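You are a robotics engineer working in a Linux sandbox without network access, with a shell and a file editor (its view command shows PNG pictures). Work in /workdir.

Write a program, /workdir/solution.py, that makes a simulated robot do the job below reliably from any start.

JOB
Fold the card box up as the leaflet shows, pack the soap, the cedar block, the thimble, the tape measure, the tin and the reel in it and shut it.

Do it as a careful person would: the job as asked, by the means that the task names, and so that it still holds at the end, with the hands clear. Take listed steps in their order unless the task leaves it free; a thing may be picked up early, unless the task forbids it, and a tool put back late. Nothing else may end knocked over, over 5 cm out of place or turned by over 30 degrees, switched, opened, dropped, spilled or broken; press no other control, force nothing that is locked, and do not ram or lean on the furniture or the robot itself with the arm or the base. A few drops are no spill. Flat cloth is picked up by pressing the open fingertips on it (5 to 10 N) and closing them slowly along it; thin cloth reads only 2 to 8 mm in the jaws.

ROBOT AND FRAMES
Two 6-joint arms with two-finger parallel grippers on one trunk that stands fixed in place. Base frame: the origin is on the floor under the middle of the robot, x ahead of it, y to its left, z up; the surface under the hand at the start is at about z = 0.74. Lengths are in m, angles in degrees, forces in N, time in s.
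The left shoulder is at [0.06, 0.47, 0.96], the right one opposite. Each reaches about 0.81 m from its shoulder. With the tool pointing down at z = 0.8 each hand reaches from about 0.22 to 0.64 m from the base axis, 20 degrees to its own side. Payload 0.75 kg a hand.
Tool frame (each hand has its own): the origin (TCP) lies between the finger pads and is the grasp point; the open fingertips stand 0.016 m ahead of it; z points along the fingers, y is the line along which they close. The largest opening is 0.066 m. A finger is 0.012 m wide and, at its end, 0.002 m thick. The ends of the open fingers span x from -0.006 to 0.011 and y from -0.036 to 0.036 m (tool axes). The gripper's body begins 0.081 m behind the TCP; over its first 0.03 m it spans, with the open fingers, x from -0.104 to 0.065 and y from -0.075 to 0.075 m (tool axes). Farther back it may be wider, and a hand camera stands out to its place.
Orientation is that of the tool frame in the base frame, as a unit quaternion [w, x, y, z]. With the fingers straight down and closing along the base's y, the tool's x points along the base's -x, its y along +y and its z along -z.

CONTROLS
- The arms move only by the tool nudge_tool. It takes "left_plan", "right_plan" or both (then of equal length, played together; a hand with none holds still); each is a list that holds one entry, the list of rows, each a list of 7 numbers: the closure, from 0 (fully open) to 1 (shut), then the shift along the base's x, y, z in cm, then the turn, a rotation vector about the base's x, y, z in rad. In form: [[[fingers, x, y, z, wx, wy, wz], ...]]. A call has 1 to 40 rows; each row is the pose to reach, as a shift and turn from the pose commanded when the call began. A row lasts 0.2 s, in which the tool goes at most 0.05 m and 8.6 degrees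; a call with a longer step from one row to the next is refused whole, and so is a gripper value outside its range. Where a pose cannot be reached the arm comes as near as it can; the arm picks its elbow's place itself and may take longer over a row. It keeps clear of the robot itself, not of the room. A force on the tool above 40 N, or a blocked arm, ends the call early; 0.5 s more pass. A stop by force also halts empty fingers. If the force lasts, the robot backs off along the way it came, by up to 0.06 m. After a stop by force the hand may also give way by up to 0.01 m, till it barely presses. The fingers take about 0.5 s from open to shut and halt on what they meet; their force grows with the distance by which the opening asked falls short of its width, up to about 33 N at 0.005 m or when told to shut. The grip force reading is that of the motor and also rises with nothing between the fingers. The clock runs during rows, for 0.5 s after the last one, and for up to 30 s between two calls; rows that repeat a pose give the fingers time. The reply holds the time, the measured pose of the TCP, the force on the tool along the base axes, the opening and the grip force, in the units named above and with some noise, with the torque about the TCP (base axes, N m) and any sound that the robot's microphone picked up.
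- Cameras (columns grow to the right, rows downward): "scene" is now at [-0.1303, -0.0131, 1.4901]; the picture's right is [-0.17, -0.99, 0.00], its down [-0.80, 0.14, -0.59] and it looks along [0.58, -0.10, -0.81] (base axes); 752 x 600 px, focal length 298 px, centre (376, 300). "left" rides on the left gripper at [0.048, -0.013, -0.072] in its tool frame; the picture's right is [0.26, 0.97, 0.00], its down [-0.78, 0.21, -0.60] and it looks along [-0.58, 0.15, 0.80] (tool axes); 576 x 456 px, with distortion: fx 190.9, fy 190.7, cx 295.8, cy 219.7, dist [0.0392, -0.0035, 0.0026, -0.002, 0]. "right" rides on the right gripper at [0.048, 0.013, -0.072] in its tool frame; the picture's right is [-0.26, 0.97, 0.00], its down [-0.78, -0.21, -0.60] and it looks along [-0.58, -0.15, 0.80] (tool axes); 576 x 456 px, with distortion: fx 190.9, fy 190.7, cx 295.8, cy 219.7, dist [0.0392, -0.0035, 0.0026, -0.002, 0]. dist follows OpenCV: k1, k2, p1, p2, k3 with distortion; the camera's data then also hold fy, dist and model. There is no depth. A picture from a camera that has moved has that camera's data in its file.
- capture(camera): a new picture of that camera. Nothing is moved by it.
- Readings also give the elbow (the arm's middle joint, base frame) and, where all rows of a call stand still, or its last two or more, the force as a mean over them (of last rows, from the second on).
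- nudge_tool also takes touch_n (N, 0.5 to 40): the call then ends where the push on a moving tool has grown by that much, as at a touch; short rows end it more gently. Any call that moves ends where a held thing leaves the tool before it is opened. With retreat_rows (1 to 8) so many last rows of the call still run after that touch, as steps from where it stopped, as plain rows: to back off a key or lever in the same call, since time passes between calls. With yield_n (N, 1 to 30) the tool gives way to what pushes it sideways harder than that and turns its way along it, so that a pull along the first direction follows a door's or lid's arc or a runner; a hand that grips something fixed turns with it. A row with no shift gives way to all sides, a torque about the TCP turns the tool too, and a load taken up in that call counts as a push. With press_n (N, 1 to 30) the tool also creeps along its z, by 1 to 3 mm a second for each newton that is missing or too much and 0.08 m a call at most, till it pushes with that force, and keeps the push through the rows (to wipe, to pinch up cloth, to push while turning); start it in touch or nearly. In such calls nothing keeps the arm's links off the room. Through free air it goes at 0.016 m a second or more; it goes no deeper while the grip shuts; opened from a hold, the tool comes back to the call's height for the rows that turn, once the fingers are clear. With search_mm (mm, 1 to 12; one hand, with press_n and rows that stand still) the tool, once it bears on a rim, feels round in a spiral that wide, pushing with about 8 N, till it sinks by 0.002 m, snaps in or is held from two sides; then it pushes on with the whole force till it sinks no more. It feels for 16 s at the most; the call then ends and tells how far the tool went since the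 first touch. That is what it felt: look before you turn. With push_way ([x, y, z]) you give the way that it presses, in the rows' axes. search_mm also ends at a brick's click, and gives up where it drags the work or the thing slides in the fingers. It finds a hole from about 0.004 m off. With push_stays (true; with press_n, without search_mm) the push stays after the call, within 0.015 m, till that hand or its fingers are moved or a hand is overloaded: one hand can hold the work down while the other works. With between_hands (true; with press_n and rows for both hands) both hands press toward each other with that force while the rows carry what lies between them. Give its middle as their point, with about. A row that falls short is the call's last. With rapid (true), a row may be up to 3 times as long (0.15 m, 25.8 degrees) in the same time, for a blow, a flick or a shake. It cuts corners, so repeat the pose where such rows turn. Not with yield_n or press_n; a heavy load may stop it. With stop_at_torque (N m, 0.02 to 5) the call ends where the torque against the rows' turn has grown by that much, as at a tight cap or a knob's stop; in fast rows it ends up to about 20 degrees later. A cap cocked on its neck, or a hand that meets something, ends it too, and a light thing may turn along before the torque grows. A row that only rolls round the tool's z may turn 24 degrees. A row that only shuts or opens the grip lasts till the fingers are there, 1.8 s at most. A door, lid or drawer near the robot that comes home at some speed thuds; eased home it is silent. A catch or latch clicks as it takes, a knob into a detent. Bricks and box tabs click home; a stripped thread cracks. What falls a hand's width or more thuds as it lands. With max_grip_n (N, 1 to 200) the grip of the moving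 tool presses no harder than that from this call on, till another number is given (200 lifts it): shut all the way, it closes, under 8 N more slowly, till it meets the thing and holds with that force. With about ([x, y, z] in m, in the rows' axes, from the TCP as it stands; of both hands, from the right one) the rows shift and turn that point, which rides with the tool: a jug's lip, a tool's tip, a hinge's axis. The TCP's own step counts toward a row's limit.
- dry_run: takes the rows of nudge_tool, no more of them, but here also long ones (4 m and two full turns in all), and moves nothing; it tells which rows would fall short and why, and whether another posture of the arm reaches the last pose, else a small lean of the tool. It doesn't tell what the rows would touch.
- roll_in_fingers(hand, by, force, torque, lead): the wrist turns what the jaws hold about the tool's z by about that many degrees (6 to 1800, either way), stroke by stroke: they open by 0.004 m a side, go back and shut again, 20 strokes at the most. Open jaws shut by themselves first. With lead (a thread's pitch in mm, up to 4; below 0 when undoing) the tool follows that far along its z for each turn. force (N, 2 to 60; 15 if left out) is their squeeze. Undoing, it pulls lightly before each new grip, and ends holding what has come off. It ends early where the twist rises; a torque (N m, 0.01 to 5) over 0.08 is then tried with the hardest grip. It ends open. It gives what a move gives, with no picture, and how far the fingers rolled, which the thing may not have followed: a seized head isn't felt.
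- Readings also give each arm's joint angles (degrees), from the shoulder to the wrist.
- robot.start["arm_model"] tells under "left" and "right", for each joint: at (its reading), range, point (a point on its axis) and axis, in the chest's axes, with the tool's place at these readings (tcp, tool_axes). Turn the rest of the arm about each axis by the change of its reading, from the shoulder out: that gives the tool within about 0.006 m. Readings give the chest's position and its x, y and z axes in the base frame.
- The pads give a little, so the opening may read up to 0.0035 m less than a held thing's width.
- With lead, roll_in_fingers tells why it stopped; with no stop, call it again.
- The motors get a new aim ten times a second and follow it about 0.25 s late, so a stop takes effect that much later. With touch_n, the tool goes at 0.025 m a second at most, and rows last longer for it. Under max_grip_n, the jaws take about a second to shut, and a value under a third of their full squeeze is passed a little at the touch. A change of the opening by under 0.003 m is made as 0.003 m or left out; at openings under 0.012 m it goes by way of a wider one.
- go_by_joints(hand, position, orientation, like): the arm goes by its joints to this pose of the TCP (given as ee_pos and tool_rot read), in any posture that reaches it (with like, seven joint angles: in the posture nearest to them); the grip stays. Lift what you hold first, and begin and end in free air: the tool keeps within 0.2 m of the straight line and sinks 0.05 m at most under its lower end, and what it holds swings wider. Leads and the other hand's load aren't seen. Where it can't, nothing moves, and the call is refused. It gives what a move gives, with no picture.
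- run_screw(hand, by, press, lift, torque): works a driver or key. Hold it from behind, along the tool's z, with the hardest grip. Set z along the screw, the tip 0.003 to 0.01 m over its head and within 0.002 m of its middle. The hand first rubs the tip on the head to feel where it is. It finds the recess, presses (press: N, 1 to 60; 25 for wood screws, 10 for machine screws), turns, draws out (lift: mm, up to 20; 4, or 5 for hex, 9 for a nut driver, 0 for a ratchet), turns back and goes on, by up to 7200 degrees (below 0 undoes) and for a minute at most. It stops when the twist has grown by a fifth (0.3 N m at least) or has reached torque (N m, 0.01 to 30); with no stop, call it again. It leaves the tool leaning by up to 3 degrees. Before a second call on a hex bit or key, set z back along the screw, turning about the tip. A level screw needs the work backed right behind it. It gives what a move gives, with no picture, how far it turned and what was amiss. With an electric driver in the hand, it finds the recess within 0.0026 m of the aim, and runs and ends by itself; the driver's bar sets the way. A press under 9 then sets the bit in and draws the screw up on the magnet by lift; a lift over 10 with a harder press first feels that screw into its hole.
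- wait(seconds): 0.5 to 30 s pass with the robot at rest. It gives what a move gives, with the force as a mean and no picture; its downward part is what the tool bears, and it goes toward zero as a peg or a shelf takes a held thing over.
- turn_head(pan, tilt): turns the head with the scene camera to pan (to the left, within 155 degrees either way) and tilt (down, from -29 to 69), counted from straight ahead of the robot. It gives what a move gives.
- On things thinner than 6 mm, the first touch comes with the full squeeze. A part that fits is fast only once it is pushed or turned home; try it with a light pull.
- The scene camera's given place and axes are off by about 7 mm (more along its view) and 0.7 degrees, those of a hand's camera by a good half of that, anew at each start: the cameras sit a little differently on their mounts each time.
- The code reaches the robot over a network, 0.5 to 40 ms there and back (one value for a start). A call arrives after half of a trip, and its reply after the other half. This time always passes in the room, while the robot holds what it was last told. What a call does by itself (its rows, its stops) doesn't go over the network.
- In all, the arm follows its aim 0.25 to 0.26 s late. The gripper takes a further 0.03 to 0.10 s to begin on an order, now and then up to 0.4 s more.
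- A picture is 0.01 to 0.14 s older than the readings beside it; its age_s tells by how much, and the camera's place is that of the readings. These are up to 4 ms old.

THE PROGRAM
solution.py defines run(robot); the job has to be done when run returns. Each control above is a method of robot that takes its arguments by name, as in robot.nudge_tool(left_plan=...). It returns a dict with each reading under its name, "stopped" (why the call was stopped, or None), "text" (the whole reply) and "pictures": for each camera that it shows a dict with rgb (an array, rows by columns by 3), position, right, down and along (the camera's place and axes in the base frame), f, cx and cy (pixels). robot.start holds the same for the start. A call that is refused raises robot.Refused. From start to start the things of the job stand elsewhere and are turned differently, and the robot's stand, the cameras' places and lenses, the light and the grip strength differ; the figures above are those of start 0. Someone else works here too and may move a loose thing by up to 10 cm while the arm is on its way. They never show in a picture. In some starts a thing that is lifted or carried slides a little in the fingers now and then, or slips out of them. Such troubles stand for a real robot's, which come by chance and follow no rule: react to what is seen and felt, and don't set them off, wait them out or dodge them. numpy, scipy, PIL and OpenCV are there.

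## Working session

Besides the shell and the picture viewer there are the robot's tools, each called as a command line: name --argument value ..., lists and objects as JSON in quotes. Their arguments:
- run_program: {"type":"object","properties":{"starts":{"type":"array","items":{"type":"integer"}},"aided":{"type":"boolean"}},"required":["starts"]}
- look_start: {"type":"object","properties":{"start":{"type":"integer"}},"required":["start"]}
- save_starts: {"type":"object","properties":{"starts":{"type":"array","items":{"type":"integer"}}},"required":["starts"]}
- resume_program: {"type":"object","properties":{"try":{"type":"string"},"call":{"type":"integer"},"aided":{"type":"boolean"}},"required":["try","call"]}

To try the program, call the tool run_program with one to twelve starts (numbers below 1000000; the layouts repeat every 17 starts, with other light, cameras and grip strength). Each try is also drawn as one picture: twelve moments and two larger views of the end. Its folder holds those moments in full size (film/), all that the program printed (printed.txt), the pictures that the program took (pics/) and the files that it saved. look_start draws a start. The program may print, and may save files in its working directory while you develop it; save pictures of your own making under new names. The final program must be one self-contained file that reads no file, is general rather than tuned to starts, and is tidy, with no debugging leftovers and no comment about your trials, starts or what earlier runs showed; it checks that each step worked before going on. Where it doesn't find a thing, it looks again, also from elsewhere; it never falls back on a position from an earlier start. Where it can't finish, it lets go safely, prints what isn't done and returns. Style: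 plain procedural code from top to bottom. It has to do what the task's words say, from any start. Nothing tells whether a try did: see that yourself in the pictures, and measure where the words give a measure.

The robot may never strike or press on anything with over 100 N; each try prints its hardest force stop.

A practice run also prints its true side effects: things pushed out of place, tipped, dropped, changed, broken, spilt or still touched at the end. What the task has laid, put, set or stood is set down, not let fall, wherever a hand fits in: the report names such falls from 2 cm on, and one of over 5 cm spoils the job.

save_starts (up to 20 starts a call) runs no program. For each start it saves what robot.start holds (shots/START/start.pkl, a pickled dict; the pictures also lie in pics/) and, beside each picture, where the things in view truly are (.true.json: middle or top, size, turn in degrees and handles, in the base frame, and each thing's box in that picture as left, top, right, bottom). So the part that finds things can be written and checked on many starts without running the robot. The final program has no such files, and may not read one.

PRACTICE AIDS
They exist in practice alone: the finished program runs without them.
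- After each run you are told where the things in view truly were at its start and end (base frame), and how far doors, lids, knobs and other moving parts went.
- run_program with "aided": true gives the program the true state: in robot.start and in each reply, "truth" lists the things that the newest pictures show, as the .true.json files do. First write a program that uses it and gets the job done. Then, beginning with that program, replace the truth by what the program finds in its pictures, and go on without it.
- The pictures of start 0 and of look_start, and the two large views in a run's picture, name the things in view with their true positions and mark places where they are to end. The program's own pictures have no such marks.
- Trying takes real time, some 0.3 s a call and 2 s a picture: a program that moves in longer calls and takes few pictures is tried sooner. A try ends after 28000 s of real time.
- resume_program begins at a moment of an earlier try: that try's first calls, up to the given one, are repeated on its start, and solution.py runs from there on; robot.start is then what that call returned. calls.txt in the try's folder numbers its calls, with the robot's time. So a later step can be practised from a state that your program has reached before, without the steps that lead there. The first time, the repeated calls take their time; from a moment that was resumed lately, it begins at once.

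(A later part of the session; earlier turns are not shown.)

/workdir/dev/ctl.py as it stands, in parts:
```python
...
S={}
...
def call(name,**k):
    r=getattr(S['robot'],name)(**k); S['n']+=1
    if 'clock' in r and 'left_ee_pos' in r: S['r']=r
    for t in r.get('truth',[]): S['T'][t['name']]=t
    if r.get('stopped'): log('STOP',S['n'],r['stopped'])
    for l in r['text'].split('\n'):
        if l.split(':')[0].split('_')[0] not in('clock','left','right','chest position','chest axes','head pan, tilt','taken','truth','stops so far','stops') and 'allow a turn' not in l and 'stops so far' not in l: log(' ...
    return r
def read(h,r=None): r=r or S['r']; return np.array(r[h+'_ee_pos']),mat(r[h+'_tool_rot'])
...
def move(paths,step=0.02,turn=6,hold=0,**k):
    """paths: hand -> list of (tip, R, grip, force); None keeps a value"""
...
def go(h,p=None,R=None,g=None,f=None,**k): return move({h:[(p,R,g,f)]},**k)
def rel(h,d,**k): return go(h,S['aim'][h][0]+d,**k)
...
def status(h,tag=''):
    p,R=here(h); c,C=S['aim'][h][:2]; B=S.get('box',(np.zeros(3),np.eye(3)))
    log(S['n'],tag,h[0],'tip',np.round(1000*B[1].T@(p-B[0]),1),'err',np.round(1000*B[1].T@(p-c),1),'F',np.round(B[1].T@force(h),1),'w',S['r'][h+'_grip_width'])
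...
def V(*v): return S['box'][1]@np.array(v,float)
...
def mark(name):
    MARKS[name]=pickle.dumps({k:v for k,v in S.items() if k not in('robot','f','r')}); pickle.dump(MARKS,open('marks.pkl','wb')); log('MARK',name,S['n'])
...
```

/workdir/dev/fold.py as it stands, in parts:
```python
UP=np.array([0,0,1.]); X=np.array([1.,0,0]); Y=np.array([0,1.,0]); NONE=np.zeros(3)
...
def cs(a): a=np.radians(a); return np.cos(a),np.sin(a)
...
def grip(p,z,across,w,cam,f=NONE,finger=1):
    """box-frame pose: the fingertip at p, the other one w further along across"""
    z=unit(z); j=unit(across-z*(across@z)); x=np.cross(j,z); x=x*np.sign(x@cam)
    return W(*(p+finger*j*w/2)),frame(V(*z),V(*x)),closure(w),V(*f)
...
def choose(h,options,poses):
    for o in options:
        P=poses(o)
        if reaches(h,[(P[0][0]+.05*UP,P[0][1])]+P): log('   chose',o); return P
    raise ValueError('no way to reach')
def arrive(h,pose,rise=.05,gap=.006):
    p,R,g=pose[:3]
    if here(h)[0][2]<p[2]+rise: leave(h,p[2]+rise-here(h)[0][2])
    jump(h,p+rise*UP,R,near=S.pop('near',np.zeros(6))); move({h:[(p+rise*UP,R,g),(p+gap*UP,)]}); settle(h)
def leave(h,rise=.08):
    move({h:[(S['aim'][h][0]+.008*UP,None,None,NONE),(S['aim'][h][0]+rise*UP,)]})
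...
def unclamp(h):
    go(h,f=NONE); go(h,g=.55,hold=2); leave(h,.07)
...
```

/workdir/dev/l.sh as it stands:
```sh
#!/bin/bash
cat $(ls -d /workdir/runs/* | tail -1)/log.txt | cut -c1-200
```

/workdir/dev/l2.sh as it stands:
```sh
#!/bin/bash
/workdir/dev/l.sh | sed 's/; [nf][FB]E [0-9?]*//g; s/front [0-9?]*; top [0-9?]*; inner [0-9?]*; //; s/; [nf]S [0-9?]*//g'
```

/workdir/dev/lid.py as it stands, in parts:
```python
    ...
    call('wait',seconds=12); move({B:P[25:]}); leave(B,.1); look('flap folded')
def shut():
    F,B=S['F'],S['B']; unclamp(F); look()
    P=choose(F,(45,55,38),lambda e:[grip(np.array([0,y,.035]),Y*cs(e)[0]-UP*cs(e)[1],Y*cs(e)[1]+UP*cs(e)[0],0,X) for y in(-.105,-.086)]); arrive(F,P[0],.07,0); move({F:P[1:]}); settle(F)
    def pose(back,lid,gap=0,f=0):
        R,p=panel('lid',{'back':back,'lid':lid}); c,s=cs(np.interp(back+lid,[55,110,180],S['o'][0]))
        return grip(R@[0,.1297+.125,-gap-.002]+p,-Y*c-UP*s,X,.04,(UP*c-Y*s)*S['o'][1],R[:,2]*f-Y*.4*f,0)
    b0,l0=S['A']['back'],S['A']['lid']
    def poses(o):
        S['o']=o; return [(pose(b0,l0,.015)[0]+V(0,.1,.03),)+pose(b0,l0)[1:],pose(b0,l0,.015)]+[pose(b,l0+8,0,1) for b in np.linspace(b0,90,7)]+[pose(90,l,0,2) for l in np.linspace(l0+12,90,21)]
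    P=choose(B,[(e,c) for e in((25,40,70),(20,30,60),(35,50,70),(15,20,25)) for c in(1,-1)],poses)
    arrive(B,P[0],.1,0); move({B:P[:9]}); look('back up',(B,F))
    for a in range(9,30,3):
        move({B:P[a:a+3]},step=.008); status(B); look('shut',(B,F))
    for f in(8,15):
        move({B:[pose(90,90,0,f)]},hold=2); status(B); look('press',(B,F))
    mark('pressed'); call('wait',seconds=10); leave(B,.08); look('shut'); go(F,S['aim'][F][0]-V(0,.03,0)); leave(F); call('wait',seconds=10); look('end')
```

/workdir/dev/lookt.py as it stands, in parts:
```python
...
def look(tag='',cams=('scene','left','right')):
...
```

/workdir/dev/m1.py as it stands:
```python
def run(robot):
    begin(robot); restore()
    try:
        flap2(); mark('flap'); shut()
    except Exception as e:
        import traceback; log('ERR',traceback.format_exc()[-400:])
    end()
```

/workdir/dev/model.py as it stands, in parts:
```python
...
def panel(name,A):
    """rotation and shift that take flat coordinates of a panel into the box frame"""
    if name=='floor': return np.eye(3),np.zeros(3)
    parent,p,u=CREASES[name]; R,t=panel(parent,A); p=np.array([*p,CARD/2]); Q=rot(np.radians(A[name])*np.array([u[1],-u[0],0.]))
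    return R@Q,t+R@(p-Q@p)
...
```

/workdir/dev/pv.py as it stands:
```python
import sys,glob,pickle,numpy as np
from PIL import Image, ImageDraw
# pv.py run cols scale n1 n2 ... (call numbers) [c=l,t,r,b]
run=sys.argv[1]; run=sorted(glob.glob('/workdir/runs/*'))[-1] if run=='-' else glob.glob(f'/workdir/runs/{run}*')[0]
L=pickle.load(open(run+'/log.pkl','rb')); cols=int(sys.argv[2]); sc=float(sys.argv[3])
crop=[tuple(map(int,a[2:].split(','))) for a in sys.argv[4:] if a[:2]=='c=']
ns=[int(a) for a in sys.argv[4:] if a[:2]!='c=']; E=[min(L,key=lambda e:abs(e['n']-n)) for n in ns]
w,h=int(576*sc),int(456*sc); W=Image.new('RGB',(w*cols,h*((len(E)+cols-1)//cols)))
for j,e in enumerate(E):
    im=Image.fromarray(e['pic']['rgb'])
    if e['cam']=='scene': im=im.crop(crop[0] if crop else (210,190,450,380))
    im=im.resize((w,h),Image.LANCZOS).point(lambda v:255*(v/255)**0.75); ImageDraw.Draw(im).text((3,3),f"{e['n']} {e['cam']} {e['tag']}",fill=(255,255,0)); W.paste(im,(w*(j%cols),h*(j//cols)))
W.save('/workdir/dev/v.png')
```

resume_program --try "051_start7" --call 426 --aided true

```text
start 7: the program ran to its end; ended at 658 s after 85 calls; force stops 0; side effects: none; picture: runs/052_start7/film.png
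truly, at the start (base frame, m): card box middle [0.451, 0.01, 0.741], turned -174.0 degrees; soap middle [0.57, 0.316, 0.75], turned -145.0 degrees; card box inside top [0.451, 0.009, 0.743], turned -174.0 degrees; cedar block middle [0.404, -0.362, 0.749], turned -159.0 degrees; thimble middle [0.612, -0.432, 0.751], turned -69.0 degrees; tape measure middle [0.283, -0.286, 0.748], turned -47.0 degrees; tin middle [0.456, 0.268, 0.749], turned 136.0 degrees; reel middle [0.378, 0.354, 0.752], turned -112.0 degrees; card box inner wall middle [0.434, 0.17, 0.741], turned to 0.0 degrees (shut 90.0, open 0.0); card box wall top middle [0.437, 0.143, 0.741], turned to -0.0 degrees (shut 90.0, open 0.0); card box front wall middle [0.44, 0.116, 0.741], turned to -0.0 degrees (shut 90.0, open 0.0); card box right front ear middle [0.32, 0.104, 0.741], turned to -0.0 degrees (shut 90.0, open 0.0); card box right side middle [0.331, -0.003, 0.741], turned to 0.0 degrees (shut 90.0, open 0.0); card box left front ear middle [0.559, 0.13, 0.741], turned to -0.0 degrees (shut 90.0, open 0.0); card box right back ear middle [0.343, -0.107, 0.741], turned to 0.0 degrees (shut 90.0, open 0.0); card box left side middle [0.571, 0.024, 0.741], turned to 0.0 degrees (shut 90.0, open 0.0)
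truly, at the end (base frame, m): card box middle [0.403, 0.04, 0.741], turned 166.0 degrees; soap middle [0.57, 0.316, 0.75], turned -145.0 degrees; card box inside top [0.403, 0.038, 0.743], turned 166.0 degrees; cedar block middle [0.404, -0.362, 0.749], turned -159.0 degrees; tape measure middle [0.283, -0.286, 0.748], turned -47.0 degrees; tin middle [0.514, 0.256, 0.749], turned 136.0 degrees; reel middle [0.378, 0.354, 0.752], turned -112.0 degrees; card box wall top middle [0.422, 0.116, 0.79], turned to 80.1 degrees (shut 90.0, open 0.0); card box front wall middle [0.423, 0.119, 0.766], turned to 89.5 degrees (shut 90.0, open 0.0); card box inner wall middle [0.422, 0.112, 0.767], turned to 98.9 degrees (shut 90.0, open 0.0); card box right side middle [0.31, 0.063, 0.766], turned to 91.2 degrees (shut 90.0, open 0.0); card box left side middle [0.497, 0.015, 0.766], turned to 88.7 degrees (shut 90.0, open 0.0); card box right back ear middle [0.316, -0.021, 0.765], turned to 86.4 degrees (shut 90.0, open 0.0); card box left back ear middle [0.451, -0.056, 0.766], turned to 84.8 degrees (shut 90.0, open 0.0); card box back wall middle [0.377, -0.061, 0.751], turned to 22.6 degrees (shut 90.0, open 0.0); card box lid middle [0.357, -0.141, 0.807], turned to 15.1 degrees (shut 90.0, open 0.0)
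truly, parts that move: card box inner wall turns from 90 (shut) to 0 (open) degrees: 0 at the start, 0 to 98.9 on the way, 98.9 at the end; card box wall top turns from 90 (shut) to 0 (open) degrees: -0 at the start, -0 to 80.1 on the way, 80.1 at the end; card box front wall turns from 90 (shut) to 0 (open) degrees: -0 at the start, -0 to 89.5 on the way, 89.5 at the end; card box right front ear turns from 90 (shut) to 0 (open) degrees: -0 at the start, -0 to 89.6 on the way, 89.6 at the end; card box right side turns from 90 (shut) to 0 (open) degrees: 0 at the start, 0 to 91.4 on the way, 91.2 at the end; card box left front ear turns from 90 (shut) to 0 (open) degrees: -0 at the start, -0 to 89.6 on the way, 89.6 at the end; card box right back ear turns from 90 (shut) to 0 (open) degrees: 0 at the start, 0 to 88.6 on the way, 86.4 at the end; card box left side turns from 90 (shut) to 0 (open) degrees: 0 at the start, 0 to 88.7 on the way, 88.7 at the end
```

```bash
cd /workdir/dev; ./l2.sh
```

```text
   chose 0
429  r tip [ 20.4  97.1 212.7] err [ 0.4  1.2 -2. ] F [1.6 2.9 0. ] w 0.0655
431 raised | back 64; lid 20; flap 60; nW 86; fW 87? | 0.3979 0.0310 165.2 0.742 0
432  r tip [ 19.1 100.7 195.6] err [-0.8 -1.7  0.5] F [1.2 1.9 1.1] w 0.0411
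434 flap | back 64; lid 22; flap 66; nW 86; fW 87? | 0.3979 0.0309 165.2 0.741 0
435  r tip [ 18.8  99.6 188.9] err [-1.  -1.2  2.7] F [1.2 3.  1.9] w 0.0385
437 flap | back 62; lid 24; flap 84; nW 86; fW 87? | 0.3979 0.0310 165.2 0.741 0
438  r tip [ 18.7  99.5 183.9] err [-1.1 -2.   5.5] F [1.6 3.2 3.7] w 0.0307
440 flap | back 59; lid 29; flap 100; nW 86; fW 87? | 0.3979 0.0310 165.3 0.741 0
441  r tip [ 19.  102.4 180.3] err [-1.  -2.3  6.8] F [0.7 3.5 3.7] w 0.02
443 flap | back 56; lid 34; flap 123; nW 86; fW 87? | 0.3979 0.0310 165.2 0.741 0
444  r tip [ 18.7 108.3 176.3] err [-1.2 -1.2  6.3] F [2.3 3.1 3.9] w 0.0107
446 flap | back 55; lid 34; flap 154; nW 86; fW 87? | 0.3979 0.0310 165.2 0.741 0
452 flap folded | back 24; lid 34?; flap 92; nW 86?; fW 87? | 0.3979 0.0311 165.2 0.742 0
MARK flap 452
458  | back 22; lid 34?; flap 92; nW 86?; fW 87? | 0.3976 0.0290 165.6 0.741 0
   chose 45
   chose ((25, 40, 70), 1)
473 back up | back 21; lid 15; flap 92?; nW 86; fW 87? | 0.4015 0.0360 165.9 0.763 15
474  r tip [  5.5  -4.  131. ] err [ 3.5  0.6 -1.4] F [1.1 3.4 0.9] w 0.04
476 shut | back 21; lid 15; flap 92?; nW 86; fW 87? | 0.4015 0.0360 165.9 0.763 15
477  r tip [  3.5 -13.3 118.2] err [ 1.5  0.1 -2.8] F [0.  3.2 1. ] w 0.04
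479 shut | back 21; lid 15; flap 92?; nW 86; fW 87? | 0.4015 0.0360 165.9 0.763 15
480  r tip [  2.1 -21.  107.1] err [ 0.2  0.  -1.5] F [ 1.2  4.2 -0.3] w 0.04
482 shut | back 21; lid 15; flap 92?; nW 86; fW 87? | 0.4016 0.0359 165.8 0.763 15
483  r tip [  4.4 -26.8  94.6] err [ 2.4  0.4 -1. ] F [1.6 3.5 0.3] w 0.04
485 shut | back 21; lid 15; flap 92?; nW 86; fW 87? | 0.4016 0.0359 165.8 0.763 15
486  r tip [  3.1 -31.2  80.4] err [ 1.1  0.5 -1.4] F [1.5 4.6 0.6] w 0.04
488 shut | back 21; lid 15; flap 92?; nW 86; fW 87? | 0.4018 0.0357 165.7 0.763 15
489  r tip [  3.1 -34.1  66.4] err [ 0.8  0.6 -1.2] F [0.5 5.  0.4] w 0.04
491 shut | back 21; lid 15; flap 92?; nW 86; fW 87? | 0.4018 0.0357 165.7 0.763 15
492  r tip [  2.8 -33.7  52.3] err [ 0.6  2.3 -0.9] F [1.4 5.1 1. ] w 0.04
494 shut | back 21; lid 15; flap 92?; nW 86; fW 87? | 0.4018 0.0357 165.7 0.763 16
495  r tip [  6.2 -39.7  42.8] err [  6.2   3.8 -10.4] F [1.9 4.5 0.5] w 0.04
497 press | back 21; lid 15; flap 92?; nW 86; fW 87? | 0.4019 0.0357 165.6 0.763 16
498  r tip [  8.6 -38.3  35.8] err [  8.6   5.2 -17.4] F [0.7 5.6 2.8] w 0.04
500 press | back 21; lid 15; flap 92?; nW 86; fW 87? | 0.4018 0.0357 165.7 0.763 16
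MARK pressed 500
505 shut | back 21; lid 15; flap 92?; nW 86?; fW 87? | 0.4019 0.0359 165.7 0.763 16
511 end | back 23; lid 15; flap 92?; nW 86?; fW 87? | 0.4032 0.0399 165.7 0.741 0
```

```bash
cd /workdir/dev; ls ../runs/052_start7 ../runs/052_start7/film; python3 pv.py 052 3 0.8 456 457 458 472 473 496
```

```text
../runs/052_start7:
calls.txt
film
film.png
log.pkl
log.txt
marks.pkl
pics
printed.txt
solution.py

../runs/052_start7/film:
00_532s.png
01_561s.png
02_574s.png
03_577s.png
04_578s.png
05_579s.png
06_581s.png
07_599s.png
08_603s.png
09_645s.png
10_658s.png
11_658s.png
```

View /workdir/runs/052_start7/film.png

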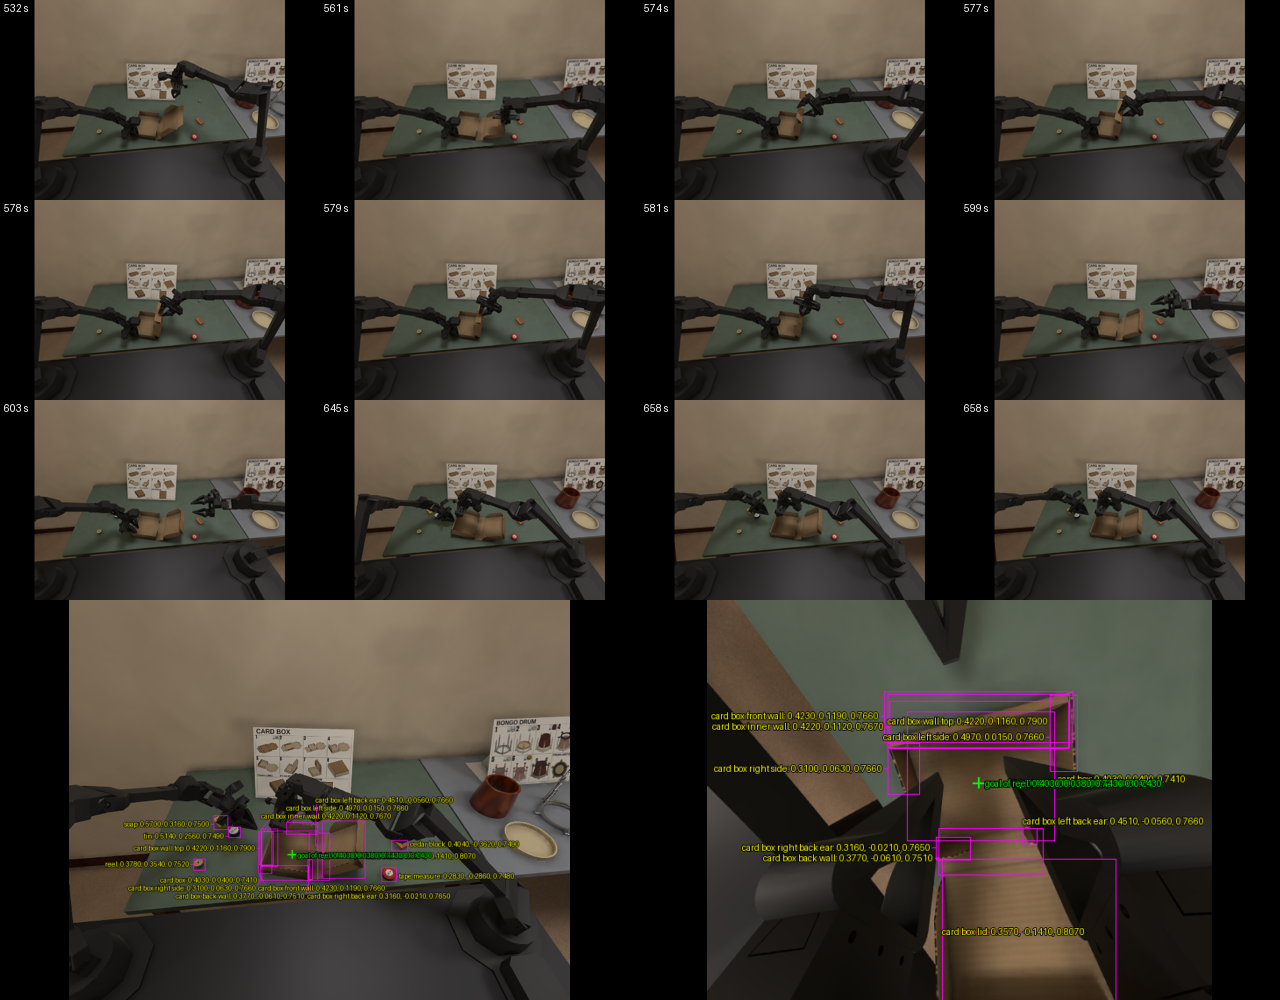

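View /workdir/dev/v.png

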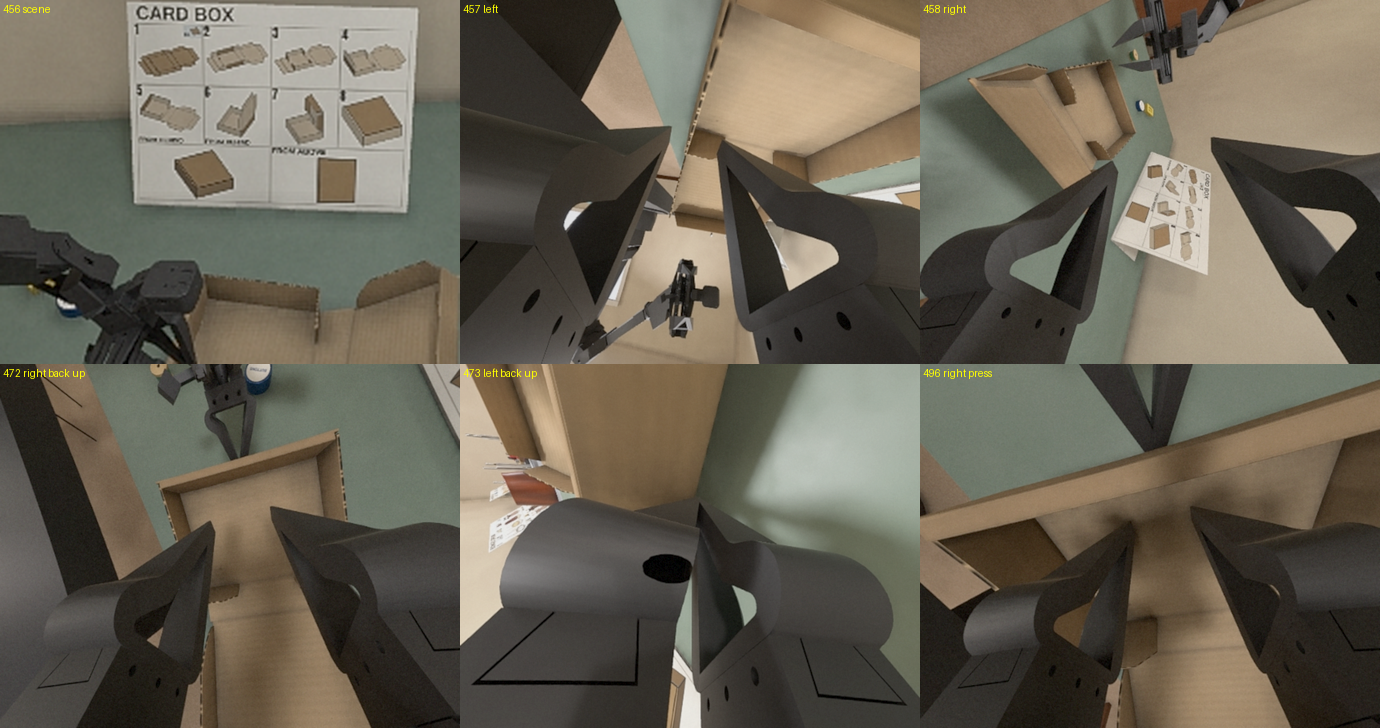

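```bash
cd /workdir/runs/052_start7; sed -n 452,476p calls.txt | cut -c1-150
```

```text
452 599.4 s capture
453 600.5 s nudge_tool
454 601.9 s nudge_tool
455 603.4 s nudge_tool
456 603.4 s capture
457 603.4 s capture
458 603.4 s capture
459 604.3 s nudge_tool
460 605.9 s go_by_joints
461 607.6 s nudge_tool
462 608.3 s nudge_tool
463 609.0 s nudge_tool
464 609.7 s nudge_tool
465 610.4 s nudge_tool
466 611.3 s nudge_tool
467 612.0 s nudge_tool
468 613.9 s go_by_joints
469 615.8 s nudge_tool
470 616.5 s nudge_tool
471 621.2 s nudge_tool
472 621.2 s capture
473 621.3 s capture
474 622.6 s nudge_tool
475 622.6 s capture
476 622.6 s capture
```

```bash
cd /workdir/dev; python3 - <<'E'
s=open('lid.py').read()
i=s.index('def shut():')
s=s[:i]+'''def shut():
    F,B=S['F'],S['B']; look(); S['A']['lid']=15
    def pose(back,lid,gap=0,f=0,down=0):
        R,p=panel('lid',{'back':back,'lid':lid}); c,s=cs(np.interp(back+lid,[37,110,180],S['o'][0]))
        return grip(R@[0,.1297+.125,-gap-.002]+p,-Y*c-UP*s,X,.04,(UP*c-Y*s)*S['o'][1],R[:,2]*f-UP*down,0)
    b0,l0=S['A']['back'],S['A']['lid']
    def poses(o):
        S['o']=o; return [(pose(b0,l0,.015)[0]+V(0,.08,0),)+pose(b0,l0)[1:],pose(b0,l0,.015)]+[pose(b,l0+8,0,1) for b in np.linspace(b0,84,7)]+[pose(84,l,0,1.5) for l in np.linspace(l0+12,96,21)]
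    P=choose(B,[(e,c) for e in((20,40,70),(15,30,60),(25,50,70),(15,20,25)) for c in(1,-1)],poses)
    arrive(B,P[0],.1,0); move({B:P[:9]}); look('back up',(B,F))
    for a in range(9,30,3):
        move({B:P[a:a+3]},step=.008); status(B); look('shut',(B,F,'scene'))
        if a==12:
            go(F,f=NONE); go(F,g=.7,hold=2); rel(F,.06*UP-V(0,.08,0)); look('free',(B,F)); mark('half')
    for f in(5,10,15):
        move({B:[pose(90,90,0,0,f)]},hold=2); status(B); look('press',(B,F))
    mark('pressed'); call('wait',seconds=10); leave(B,.08); look('shut'); call('wait',seconds=10); look('end')
'''
open('lid.py','w').write(s)
E
sed -i "s/flap2(); mark('flap'); shut()/shut()/" m1.py; python3 rs.py 052 flap; ./mk.sh st.py ctl.py model.py lookt.py fold.py lid.py m1.py
```

```text
052_start7 452
```

resume_program --try "052_start7" --call 452 --aided true

```text
start 7: the program ran to its end; ended at 622 s after 44 calls; force stops 0; side effects: care box flap is still touched; picture: runs/053_start7/film.png
truly, at the start (base frame, m): card box middle [0.451, 0.01, 0.741], turned -174.0 degrees; soap middle [0.57, 0.316, 0.75], turned -145.0 degrees; card box inside top [0.451, 0.009, 0.743], turned -174.0 degrees; cedar block middle [0.404, -0.362, 0.749], turned -159.0 degrees; thimble middle [0.612, -0.432, 0.751], turned -69.0 degrees; tape measure middle [0.283, -0.286, 0.748], turned -47.0 degrees; tin middle [0.456, 0.268, 0.749], turned 136.0 degrees; reel middle [0.378, 0.354, 0.752], turned -112.0 degrees; card box inner wall middle [0.434, 0.17, 0.741], turned to 0.0 degrees (shut 90.0, open 0.0); card box wall top middle [0.437, 0.143, 0.741], turned to -0.0 degrees (shut 90.0, open 0.0); card box front wall middle [0.44, 0.116, 0.741],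 turned to -0.0 degrees (shut 90.0, open 0.0); card box right front ear middle [0.32, 0.104, 0.741], turned to -0.0 degrees (shut 90.0, open 0.0); card box right side middle [0.331, -0.003, 0.741], turned to 0.0 degrees (shut 90.0, open 0.0); card box left front ear middle [0.559, 0.13, 0.741], turned to -0.0 degrees (shut 90.0, open 0.0); card box right back ear middle [0.343, -0.107, 0.741], turned to 0.0 degrees (shut 90.0, open 0.0); card box left side middle [0.571, 0.024, 0.741], turned to 0.0 degrees (shut 90.0, open 0.0)
truly, at the end (base frame, m): card box middle [0.391, 0.296, 0.741], turned -174.0 degrees; soap middle [0.57, 0.316, 0.75], turned -145.0 degrees; cedar block middle [0.404, -0.362, 0.749], turned -159.0 degrees; tape measure middle [0.283, -0.286, 0.748], turned -47.0 degrees; reel middle [0.373, 0.393, 0.752], turned -111.0 degrees; card box right lid wing middle [0.315, 0.128, 0.842], turned to 83.9 degrees (shut 90.0, open 0.0); card box lid middle [0.41, 0.127, 0.828], turned to 15.9 degrees (shut 90.0, open 0.0); card box right back ear middle [0.332, 0.209, 0.765], turned to 87.7 degrees (shut 90.0, open 0.0); card box lid flap middle [0.414, 0.094, 0.898], turned to 92.5 degrees (shut 90.0, open 0.0); card box back wall middle [0.402, 0.195, 0.755], turned to 34.5 degrees (shut 90.0, open 0.0); card box right side middle [0.296, 0.285, 0.766], turned to 91.6 degrees (shut 90.0, open 0.0); card box left lid wing middle [0.501, 0.15, 0.842], turned to 87.2 degrees (shut 90.0, open 0.0); card box wall top middle [0.382, 0.374, 0.79], turned to 80.1 degrees (shut 90.0, open 0.0); card box inner wall middle [0.383, 0.37, 0.767], turned to 98.9 degrees (shut 90.0, open 0.0); card box front wall middle [0.382, 0.377, 0.766], turned to 89.5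 degrees (shut 90.0, open 0.0); card box left side middle [0.487, 0.307, 0.766], turned to 88.7 degrees (shut 90.0, open 0.0)
truly, parts that move: card box inner wall turns from 90 (shut) to 0 (open) degrees: 0 at the start, 0 to 98.9 on the way, 98.9 at the end; card box wall top turns from 90 (shut) to 0 (open) degrees: -0 at the start, -0 to 80.1 on the way, 80.1 at the end; card box front wall turns from 90 (shut) to 0 (open) degrees: -0 at the start, -0 to 89.5 on the way, 89.5 at the end; card box right front ear turns from 90 (shut) to 0 (open) degrees: -0 at the start, -0 to 89.6 on the way, 89.6 at the end; card box right side turns from 90 (shut) to 0 (open) degrees: 0 at the start, 0 to 91.6 on the way, 91.6 at the end; card box left front ear turns from 90 (shut) to 0 (open) degrees: -0 at the start, -0 to -0 on the way, -0 at the end; card box right back ear turns from 90 (shut) to 0 (open) degrees: 0 at the start, 0 to 90 on the way, 87.7 at the end; card box left side turns from 90 (shut) to 0 (open) degrees: 0 at the start, 0 to 88.7 on the way, 88.7 at the end
```

```bash
cd /workdir/dev; ./l2.sh
```

```text
455  | back 24; lid 34?; flap 92; nW 86?; fW 87? | 0.3979 0.0311 165.1 0.741 0
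   chose ((20, 40, 70), 1)
463 back up | back 80; lid 28; flap 92; nW 86; fW 87 | 0.3979 0.0312 165.1 0.742 0
464  r tip [ -7.9  37.8 161.5] err [-7.8  6.6  0. ] F [ 0.5 11.2  3.5] w 0.04
467 shut | back 85; lid 26; flap 94; nW 86; fW 87 | 0.4041 0.0381 168.1 0.741 0
468  r tip [-16.9  33.8 152. ] err [-22.1  13.8   2.2] F [ 0.7 16.8  6.8] w 0.0392
471 shut | back 90; lid 19; flap 100; nW 86; fW 87 | 0.4169 0.0541 175.2 0.742 0
476 free | back 55; lid 19; flap 93; nW 84; fW 87 | 0.3971 0.1799 -169.7 0.741 0
MARK half 476
477  r tip [ 25.1 142.9 134.2] err [ 1.3  0.8 -0.5] F [3.9 2.4 0.7] w 0.04
480 shut | back 54; lid 19; flap 93; nW 84; fW 87 | 0.3981 0.1917 -170.8 0.741 0
481  r tip [ 19.8 142.1 116.8] err [ 1.6  0.7 -0.2] F [1.7 3.4 0.2] w 0.04
484 shut | back 54; lid 20; flap 92; nW 84; fW 87 | 0.3995 0.2051 -173.3 0.741 0
485  r tip [ 11.3 148.5  96.1] err [ 0.   3.  -0.8] F [ 2.4  2.9 -0.4] w 0.04
488 shut | back 54; lid 19; flap 92; nW 84; fW 87 | 0.3989 0.2119 -174.7 0.741 0
489  r tip [  4.7 148.6  74.4] err [-0.7  2.3 -0.9] F [2.9 3.  0.8] w 0.04
492 shut | back 45; lid 19; flap 92; nW 84; fW 87 | 0.3957 0.2523 -174.3 0.741 0
493  r tip [  6.4 186.4  51.8] err [ 0.3  2.1 -1.1] F [3.2 4.9 1.1] w 0.04
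496 shut | back 34; lid 16; flap 92; nW 84; fW 87 | 0.3910 0.2960 -173.5 0.741 0
ERR ^^^^^^^^^^^^^^^^^^^^^
  File "solution.py", line 105, in move
    q=wanted(h,cur[h][0]+t*(nxt[h][0]-cur[h][0]),rot(t*w)@cur[h][1],S['q'][h])
  File "solution.py", line 62, in wanted
    if q is None: raise ValueError(f'out of reach {h} {p} {R[:,2]}')
                  ^^^^^^^^^^^^^^^^^^^^^^^^^^^^^^^^^^^^^^^^^^^^^^^^^^
ValueError: out of reach right [0.4031 0.1263 0.793 ] [ 0.061   0.3365 -0.9397]
```

```bash
cd /workdir/dev; python3 pv.py 053 2 1.2 463 466 467 470 c=330,270,490,397; grep -n HALF cal1.py | head -3
```

```text
6:HALF=[(0,-.1835),(.035,-.1835),(.036,-.186),(.069,-.186),(.070,-.1835),(.090,-.1835),(.0935,-.1365),(.0965,-.1295),(.0965,-.0815),(.0995,-.0785),(.0995,-.1365),(.130,-.1365),(.1415,-.120),(.143,-.0785),(.145,-.0785),(.145,.0785),(.143,.0785),(.142,.116),(.131,.1325),(.0995,.1325),(.0995,.0785),(.0965,.0815),(.0965,.1297),(.0917,.133),(.110,.146),(.124,.163),(.1317,.178),(.1317,.258),(.0917,.275),(.0917,.2828),(.086,.2828),(.075,.322),(0,.322)]
7:def outline(half=HALF,ds=0.003):
23:def fit(p,c,yaw,x0=np.zeros(6),half=HALF,ranges=(30,20,12,8,5,3,3)):
```

View /workdir/dev/v.png

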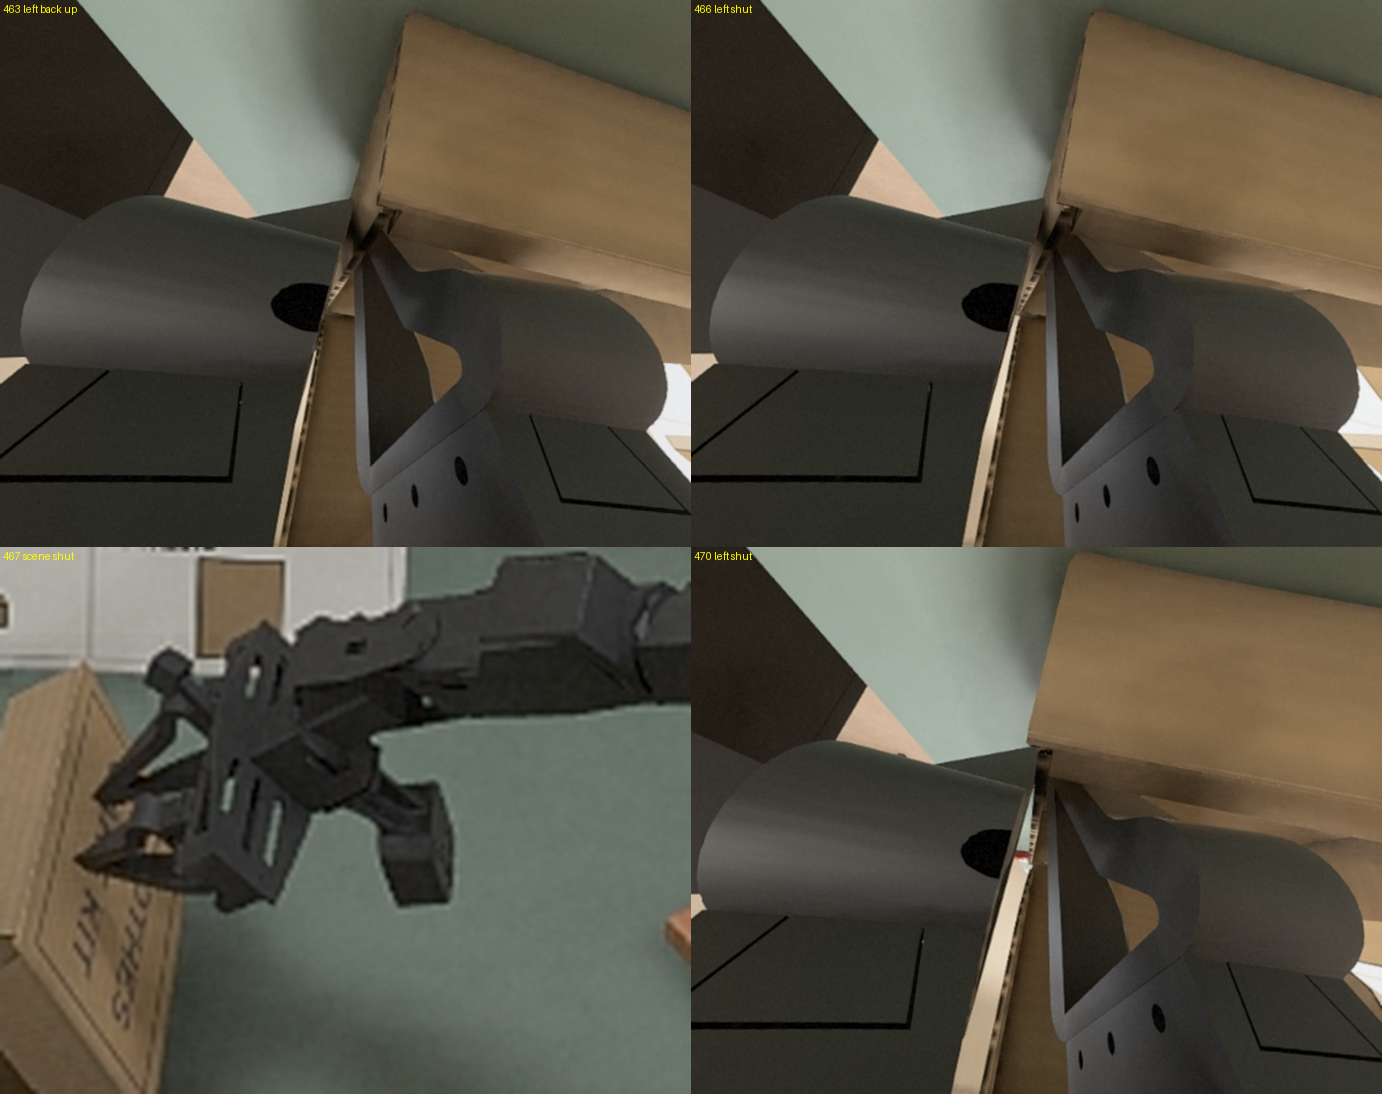

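```bash
cd /workdir/dev
python3 - <<'E'
s=open('lid.py').read()
s=s.replace('''    F,B=S['F'],S['B']; look(); S['A']['lid']=15
''','''    F,B=S['F'],S['B']; unclamp(F); look(); S['A']['lid']=15
    def brace(o):
        c,s=cs(o[0]); return [grip(np.array([0,y,z]),Y*c-UP*s,-Y*s-UP*c,.01,X*o[1],f) for y,z,f in((-.088,.056,NONE),(-.078,.056,NONE),(-.078,.0495,NONE),(-.078,.0495,-16*UP))]
    P=choose(F,[(e,c) for e in(45,52,38) for c in(1,-1)],brace); arrive(F,P[0],.07,0); move({F:P[1:]},step=.004); status(F); S['press']=16; look('braced')
''')
s=s.replace('''        if a==12:
            go(F,f=NONE); go(F,g=.7,hold=2); rel(F,.06*UP-V(0,.08,0)); look('free',(B,F)); mark('half')
''','''        if a==12: mark('half')
''')
s=s.replace("leave(B,.08); look('shut');","leave(B,.08); look('shut'); leave(F);")
open('lid.py','w').write(s)
E
./mk.sh st.py ctl.py model.py lookt.py fold.py lid.py m1.py
```

```text
(no output)
```

resume_program --try "052_start7" --call 452 --aided true

```text
start 7: the program ran to its end; ended at 645 s after 60 calls; force stops 3, the hardest at 40 N; side effects: care box lid is still touched; care box flap is still touched; picture: runs/054_start7/film.png
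truly, at the start (base frame, m): card box middle [0.451, 0.01, 0.741], turned -174.0 degrees; soap middle [0.57, 0.316, 0.75], turned -145.0 degrees; card box inside top [0.451, 0.009, 0.743], turned -174.0 degrees; cedar block middle [0.404, -0.362, 0.749], turned -159.0 degrees; thimble middle [0.612, -0.432, 0.751], turned -69.0 degrees; tape measure middle [0.283, -0.286, 0.748], turned -47.0 degrees; tin middle [0.456, 0.268, 0.749], turned 136.0 degrees; reel middle [0.378, 0.354, 0.752], turned -112.0 degrees; card box inner wall middle [0.434, 0.17, 0.741], turned to 0.0 degrees (shut 90.0, open 0.0); card box wall top middle [0.437, 0.143, 0.741], turned to -0.0 degrees (shut 90.0, open 0.0); card box front wall middle [0.44, 0.116, 0.741], turned to -0.0 degrees (shut 90.0, open 0.0); card box right front ear middle [0.32, 0.104, 0.741], turned to -0.0 degrees (shut 90.0, open 0.0); card box right side middle [0.331, -0.003, 0.741], turned to 0.0 degrees (shut 90.0, open 0.0); card box left front ear middle [0.559, 0.13, 0.741], turned to -0.0 degrees (shut 90.0, open 0.0); card box right back ear middle [0.343, -0.107, 0.741], turned to 0.0 degrees (shut 90.0, open 0.0); card box left side middle [0.571, 0.024, 0.741], turned to 0.0 degrees (shut 90.0, open 0.0)
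truly, at the end (base frame, m): card box middle [0.402, 0.04, 0.783], turned 166.0 degrees; soap middle [0.57, 0.316, 0.75], turned -145.0 degrees; card box inside top [0.402, 0.04, 0.785], turned 166.0 degrees; cedar block middle [0.404, -0.362, 0.749], turned -159.0 degrees; tape measure middle [0.283, -0.286, 0.748], turned -47.0 degrees; tin middle [0.514, 0.256, 0.749], turned 136.0 degrees; reel middle [0.378, 0.354, 0.752], turned -112.0 degrees; card box wall top middle [0.425, 0.13, 0.784], turned to 82.1 degrees (shut 90.0, open 0.0); card box lid middle [0.409, 0.068, 0.888], turned to 41.6 degrees (shut 90.0, open 0.0); card box front wall middle [0.423, 0.12, 0.762], turned to 89.5 degrees (shut 90.0, open 0.0); card box inner wall middle [0.421, 0.115, 0.766], turned to 96.9 degrees (shut 90.0, open 0.0); card box lid flap middle [0.429, 0.143, 0.891], turned to 93.3 degrees (shut 90.0, open 0.0); card box left lid wing middle [0.501, 0.053, 0.871], turned to 87.3 degrees (shut 90.0, open 0.0); card box right lid wing middle [0.318, 0.1, 0.872], turned to 75.4 degrees (shut 90.0, open 0.0); card box back wall middle [0.388, -0.015, 0.846], turned to 90.6 degrees (shut 90.0, open 0.0); card box right side middle [0.311, 0.077, 0.804], turned to 88.6 degrees (shut 90.0, open 0.0)
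truly, parts that move: card box inner wall turns from 90 (shut) to 0 (open) degrees: 0 at the start, 0 to 98.9 on the way, 96.9 at the end; card box wall top turns from 90 (shut) to 0 (open) degrees: -0 at the start, -0 to 82.7 on the way, 82.1 at the end; card box front wall turns from 90 (shut) to 0 (open) degrees: -0 at the start, -0 to 90.6 on the way, 89.5 at the end; card box right front ear turns from 90 (shut) to 0 (open) degrees: -0 at the start, -0 to 89.6 on the way, 89.6 at the end; card box right side turns from 90 (shut) to 0 (open) degrees: 0 at the start, 0 to 91.2 on the way, 88.6 at the end; card box left front ear turns from 90 (shut) to 0 (open) degrees: -0 at the start, -0 to -0 on the way, -0 at the end; card box right back ear turns from 90 (shut) to 0 (open) degrees: 0 at the start, 0 to 86.7 on the way, 86.7 at the end; card box left side turns from 90 (shut) to 0 (open) degrees: 0 at the start, 0 to 88.9 on the way, 88.9 at the end
```

```bash
cd /workdir/dev; ./l2.sh
```

```text
458  | back 22; lid 34?; flap 92; nW 86?; fW 87? | 0.3976 0.0290 165.6 0.741 0
   chose (45, 1)
466  l tip [  1.2 -81.9  45.5] err [ 1.2 -0.4 -0.4] F [ 0.6 -0.3 18.4] w 0.0126
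469 braced | back 22?; lid 15?; flap 92; nW 86?; fW 87? | 0.3977 0.0289 165.7 0.741 0
   chose ((20, 40, 70), 1)
474 back up | back 81; lid 28; flap 92; nW 86; fW 87 | 0.3976 0.0289 165.6 0.742 0
475  r tip [ -0.4  31.1 162.9] err [-0.3  0.1  1.4] F [2.  3.3 1.4] w 0.04
478 shut | back 87; lid 29; flap 92; nW 86; fW 87 | 0.3978 0.0291 165.7 0.742 0
479  r tip [ -0.5  11.6 150.5] err [-0.6 -0.4  0.7] F [1.1 3.4 1.2] w 0.04
482 shut | back 91; lid 35; flap 92; nW 86; fW 87 | 0.3978 0.0288 165.8 0.741 0
MARK half 482
483  r tip [ -1.1  -6.9 145.3] err [-1.3 -1.9 10.6] F [1.8 8.3 9.2] w 0.0403
486 shut | back 91?; lid 41; flap 92; nW 86; fW 87 | 0.3981 0.0293 165.7 0.746 3
487  r tip [ -1.6 -29.6 154. ] err [ -1.9 -11.3  37.1] F [ 3.7 10.7 19.8] w 0.0403
490 shut | back 91?; lid 42; flap 92; nW 83; fW 87 | 0.3987 0.0308 165.9 0.757 11
491  r tip [ -2.  -45.  157.6] err [ -2.4 -18.   60.7] F [ 4.3 13.2 28.3] w 0.0403
494 shut | back 91?; lid 42; flap 92; nW 78; fW 87 | 0.3994 0.0330 165.6 0.766 17
495  r tip [ -2.  -56.9 160.4] err [ -2.7 -25.5  85.1] F [ 5.5 13.6 34. ] w 0.0403
498 shut | back 91?; lid 42; flap 92; nW 77; fW 87 | 0.4003 0.0350 165.6 0.772 23
STOP 499 stopped in row 3 (right hand): the force on the tool passed its limit at 40 N (the readings are from after the stop); the commanded pose is now the measured one
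   ! 499 stopped in row 3 (right hand): the force on the tool passed its limit at 40 N (the readings are from after the stop); the commanded pose is now the measured one
499  r tip [ -0.8 -64.6 163.4] err [0. 0. 0.] F [-1.6 -4.2  2.1] w 0.04
502 shut | back 91; lid 41; flap 92; nW 77; fW 87 | 0.4012 0.0370 165.7 0.778 26
503  r tip [ -1.  -73.  162.2] err [ -1.  -29.5 109. ] F [ 5.7 13.9 36.8] w 0.04
505 press | back 91; lid 42; flap 98; nW 76; fW 87 | 0.4020 0.0391 166.1 0.782 30
STOP 506 stopped in row 4 (right hand): the force on the tool passed its limit at 40 N (the readings are from after the stop); the commanded pose is now the measured one
   ! 506 stopped in row 4 (right hand): the force on the tool passed its limit at 40 N (the readings are from after the stop); the commanded pose is now the measured one
506  r tip [ -1.1 -71.4 163.5] err [0. 0. 0.] F [-0.1  0.8  3.7] w 0.04
508 press | back 91; lid 41; flap 99; nW 76; fW 87 | 0.4020 0.0400 165.6 0.782 30
STOP 509 stopped in row 8 (right hand): the force on the tool passed its limit at 40 N (the readings are from after the stop); the commanded pose is now the measured one
   ! 509 stopped in row 8 (right hand): the force on the tool passed its limit at 40 N (the readings are from after the stop); the commanded pose is now the measured one
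509  r tip [ -0.8 -72.3 163.5] err [0. 0. 0.] F [0.2 0.9 4.3] w 0.04
511 press | back 91; lid 41; flap 93; nW 75; fW 87 | 0.4023 0.0400 165.5 0.783 31
MARK pressed 511
ERR ^^^^^^^^^^^^^^^^^^^^^
  File "solution.py", line 105, in move
    q=wanted(h,cur[h][0]+t*(nxt[h][0]-cur[h][0]),rot(t*w)@cur[h][1],S['q'][h])
  File "solution.py", line 62, in wanted
    if q is None: raise ValueError(f'out of reach {h} {p} {R[:,2]}')
                  ^^^^^^^^^^^^^^^^^^^^^^^^^^^^^^^^^^^^^^^^^^^^^^^^^^
ValueError: out of reach right [0.4208 0.1098 0.9835] [ 0.1628  0.4903 -0.8562]
```

```bash
cd /workdir/dev; python3 pv.py 054 2 1.2 485 486 490 489 c=310,270,470,397
```

```text
(no output)
```

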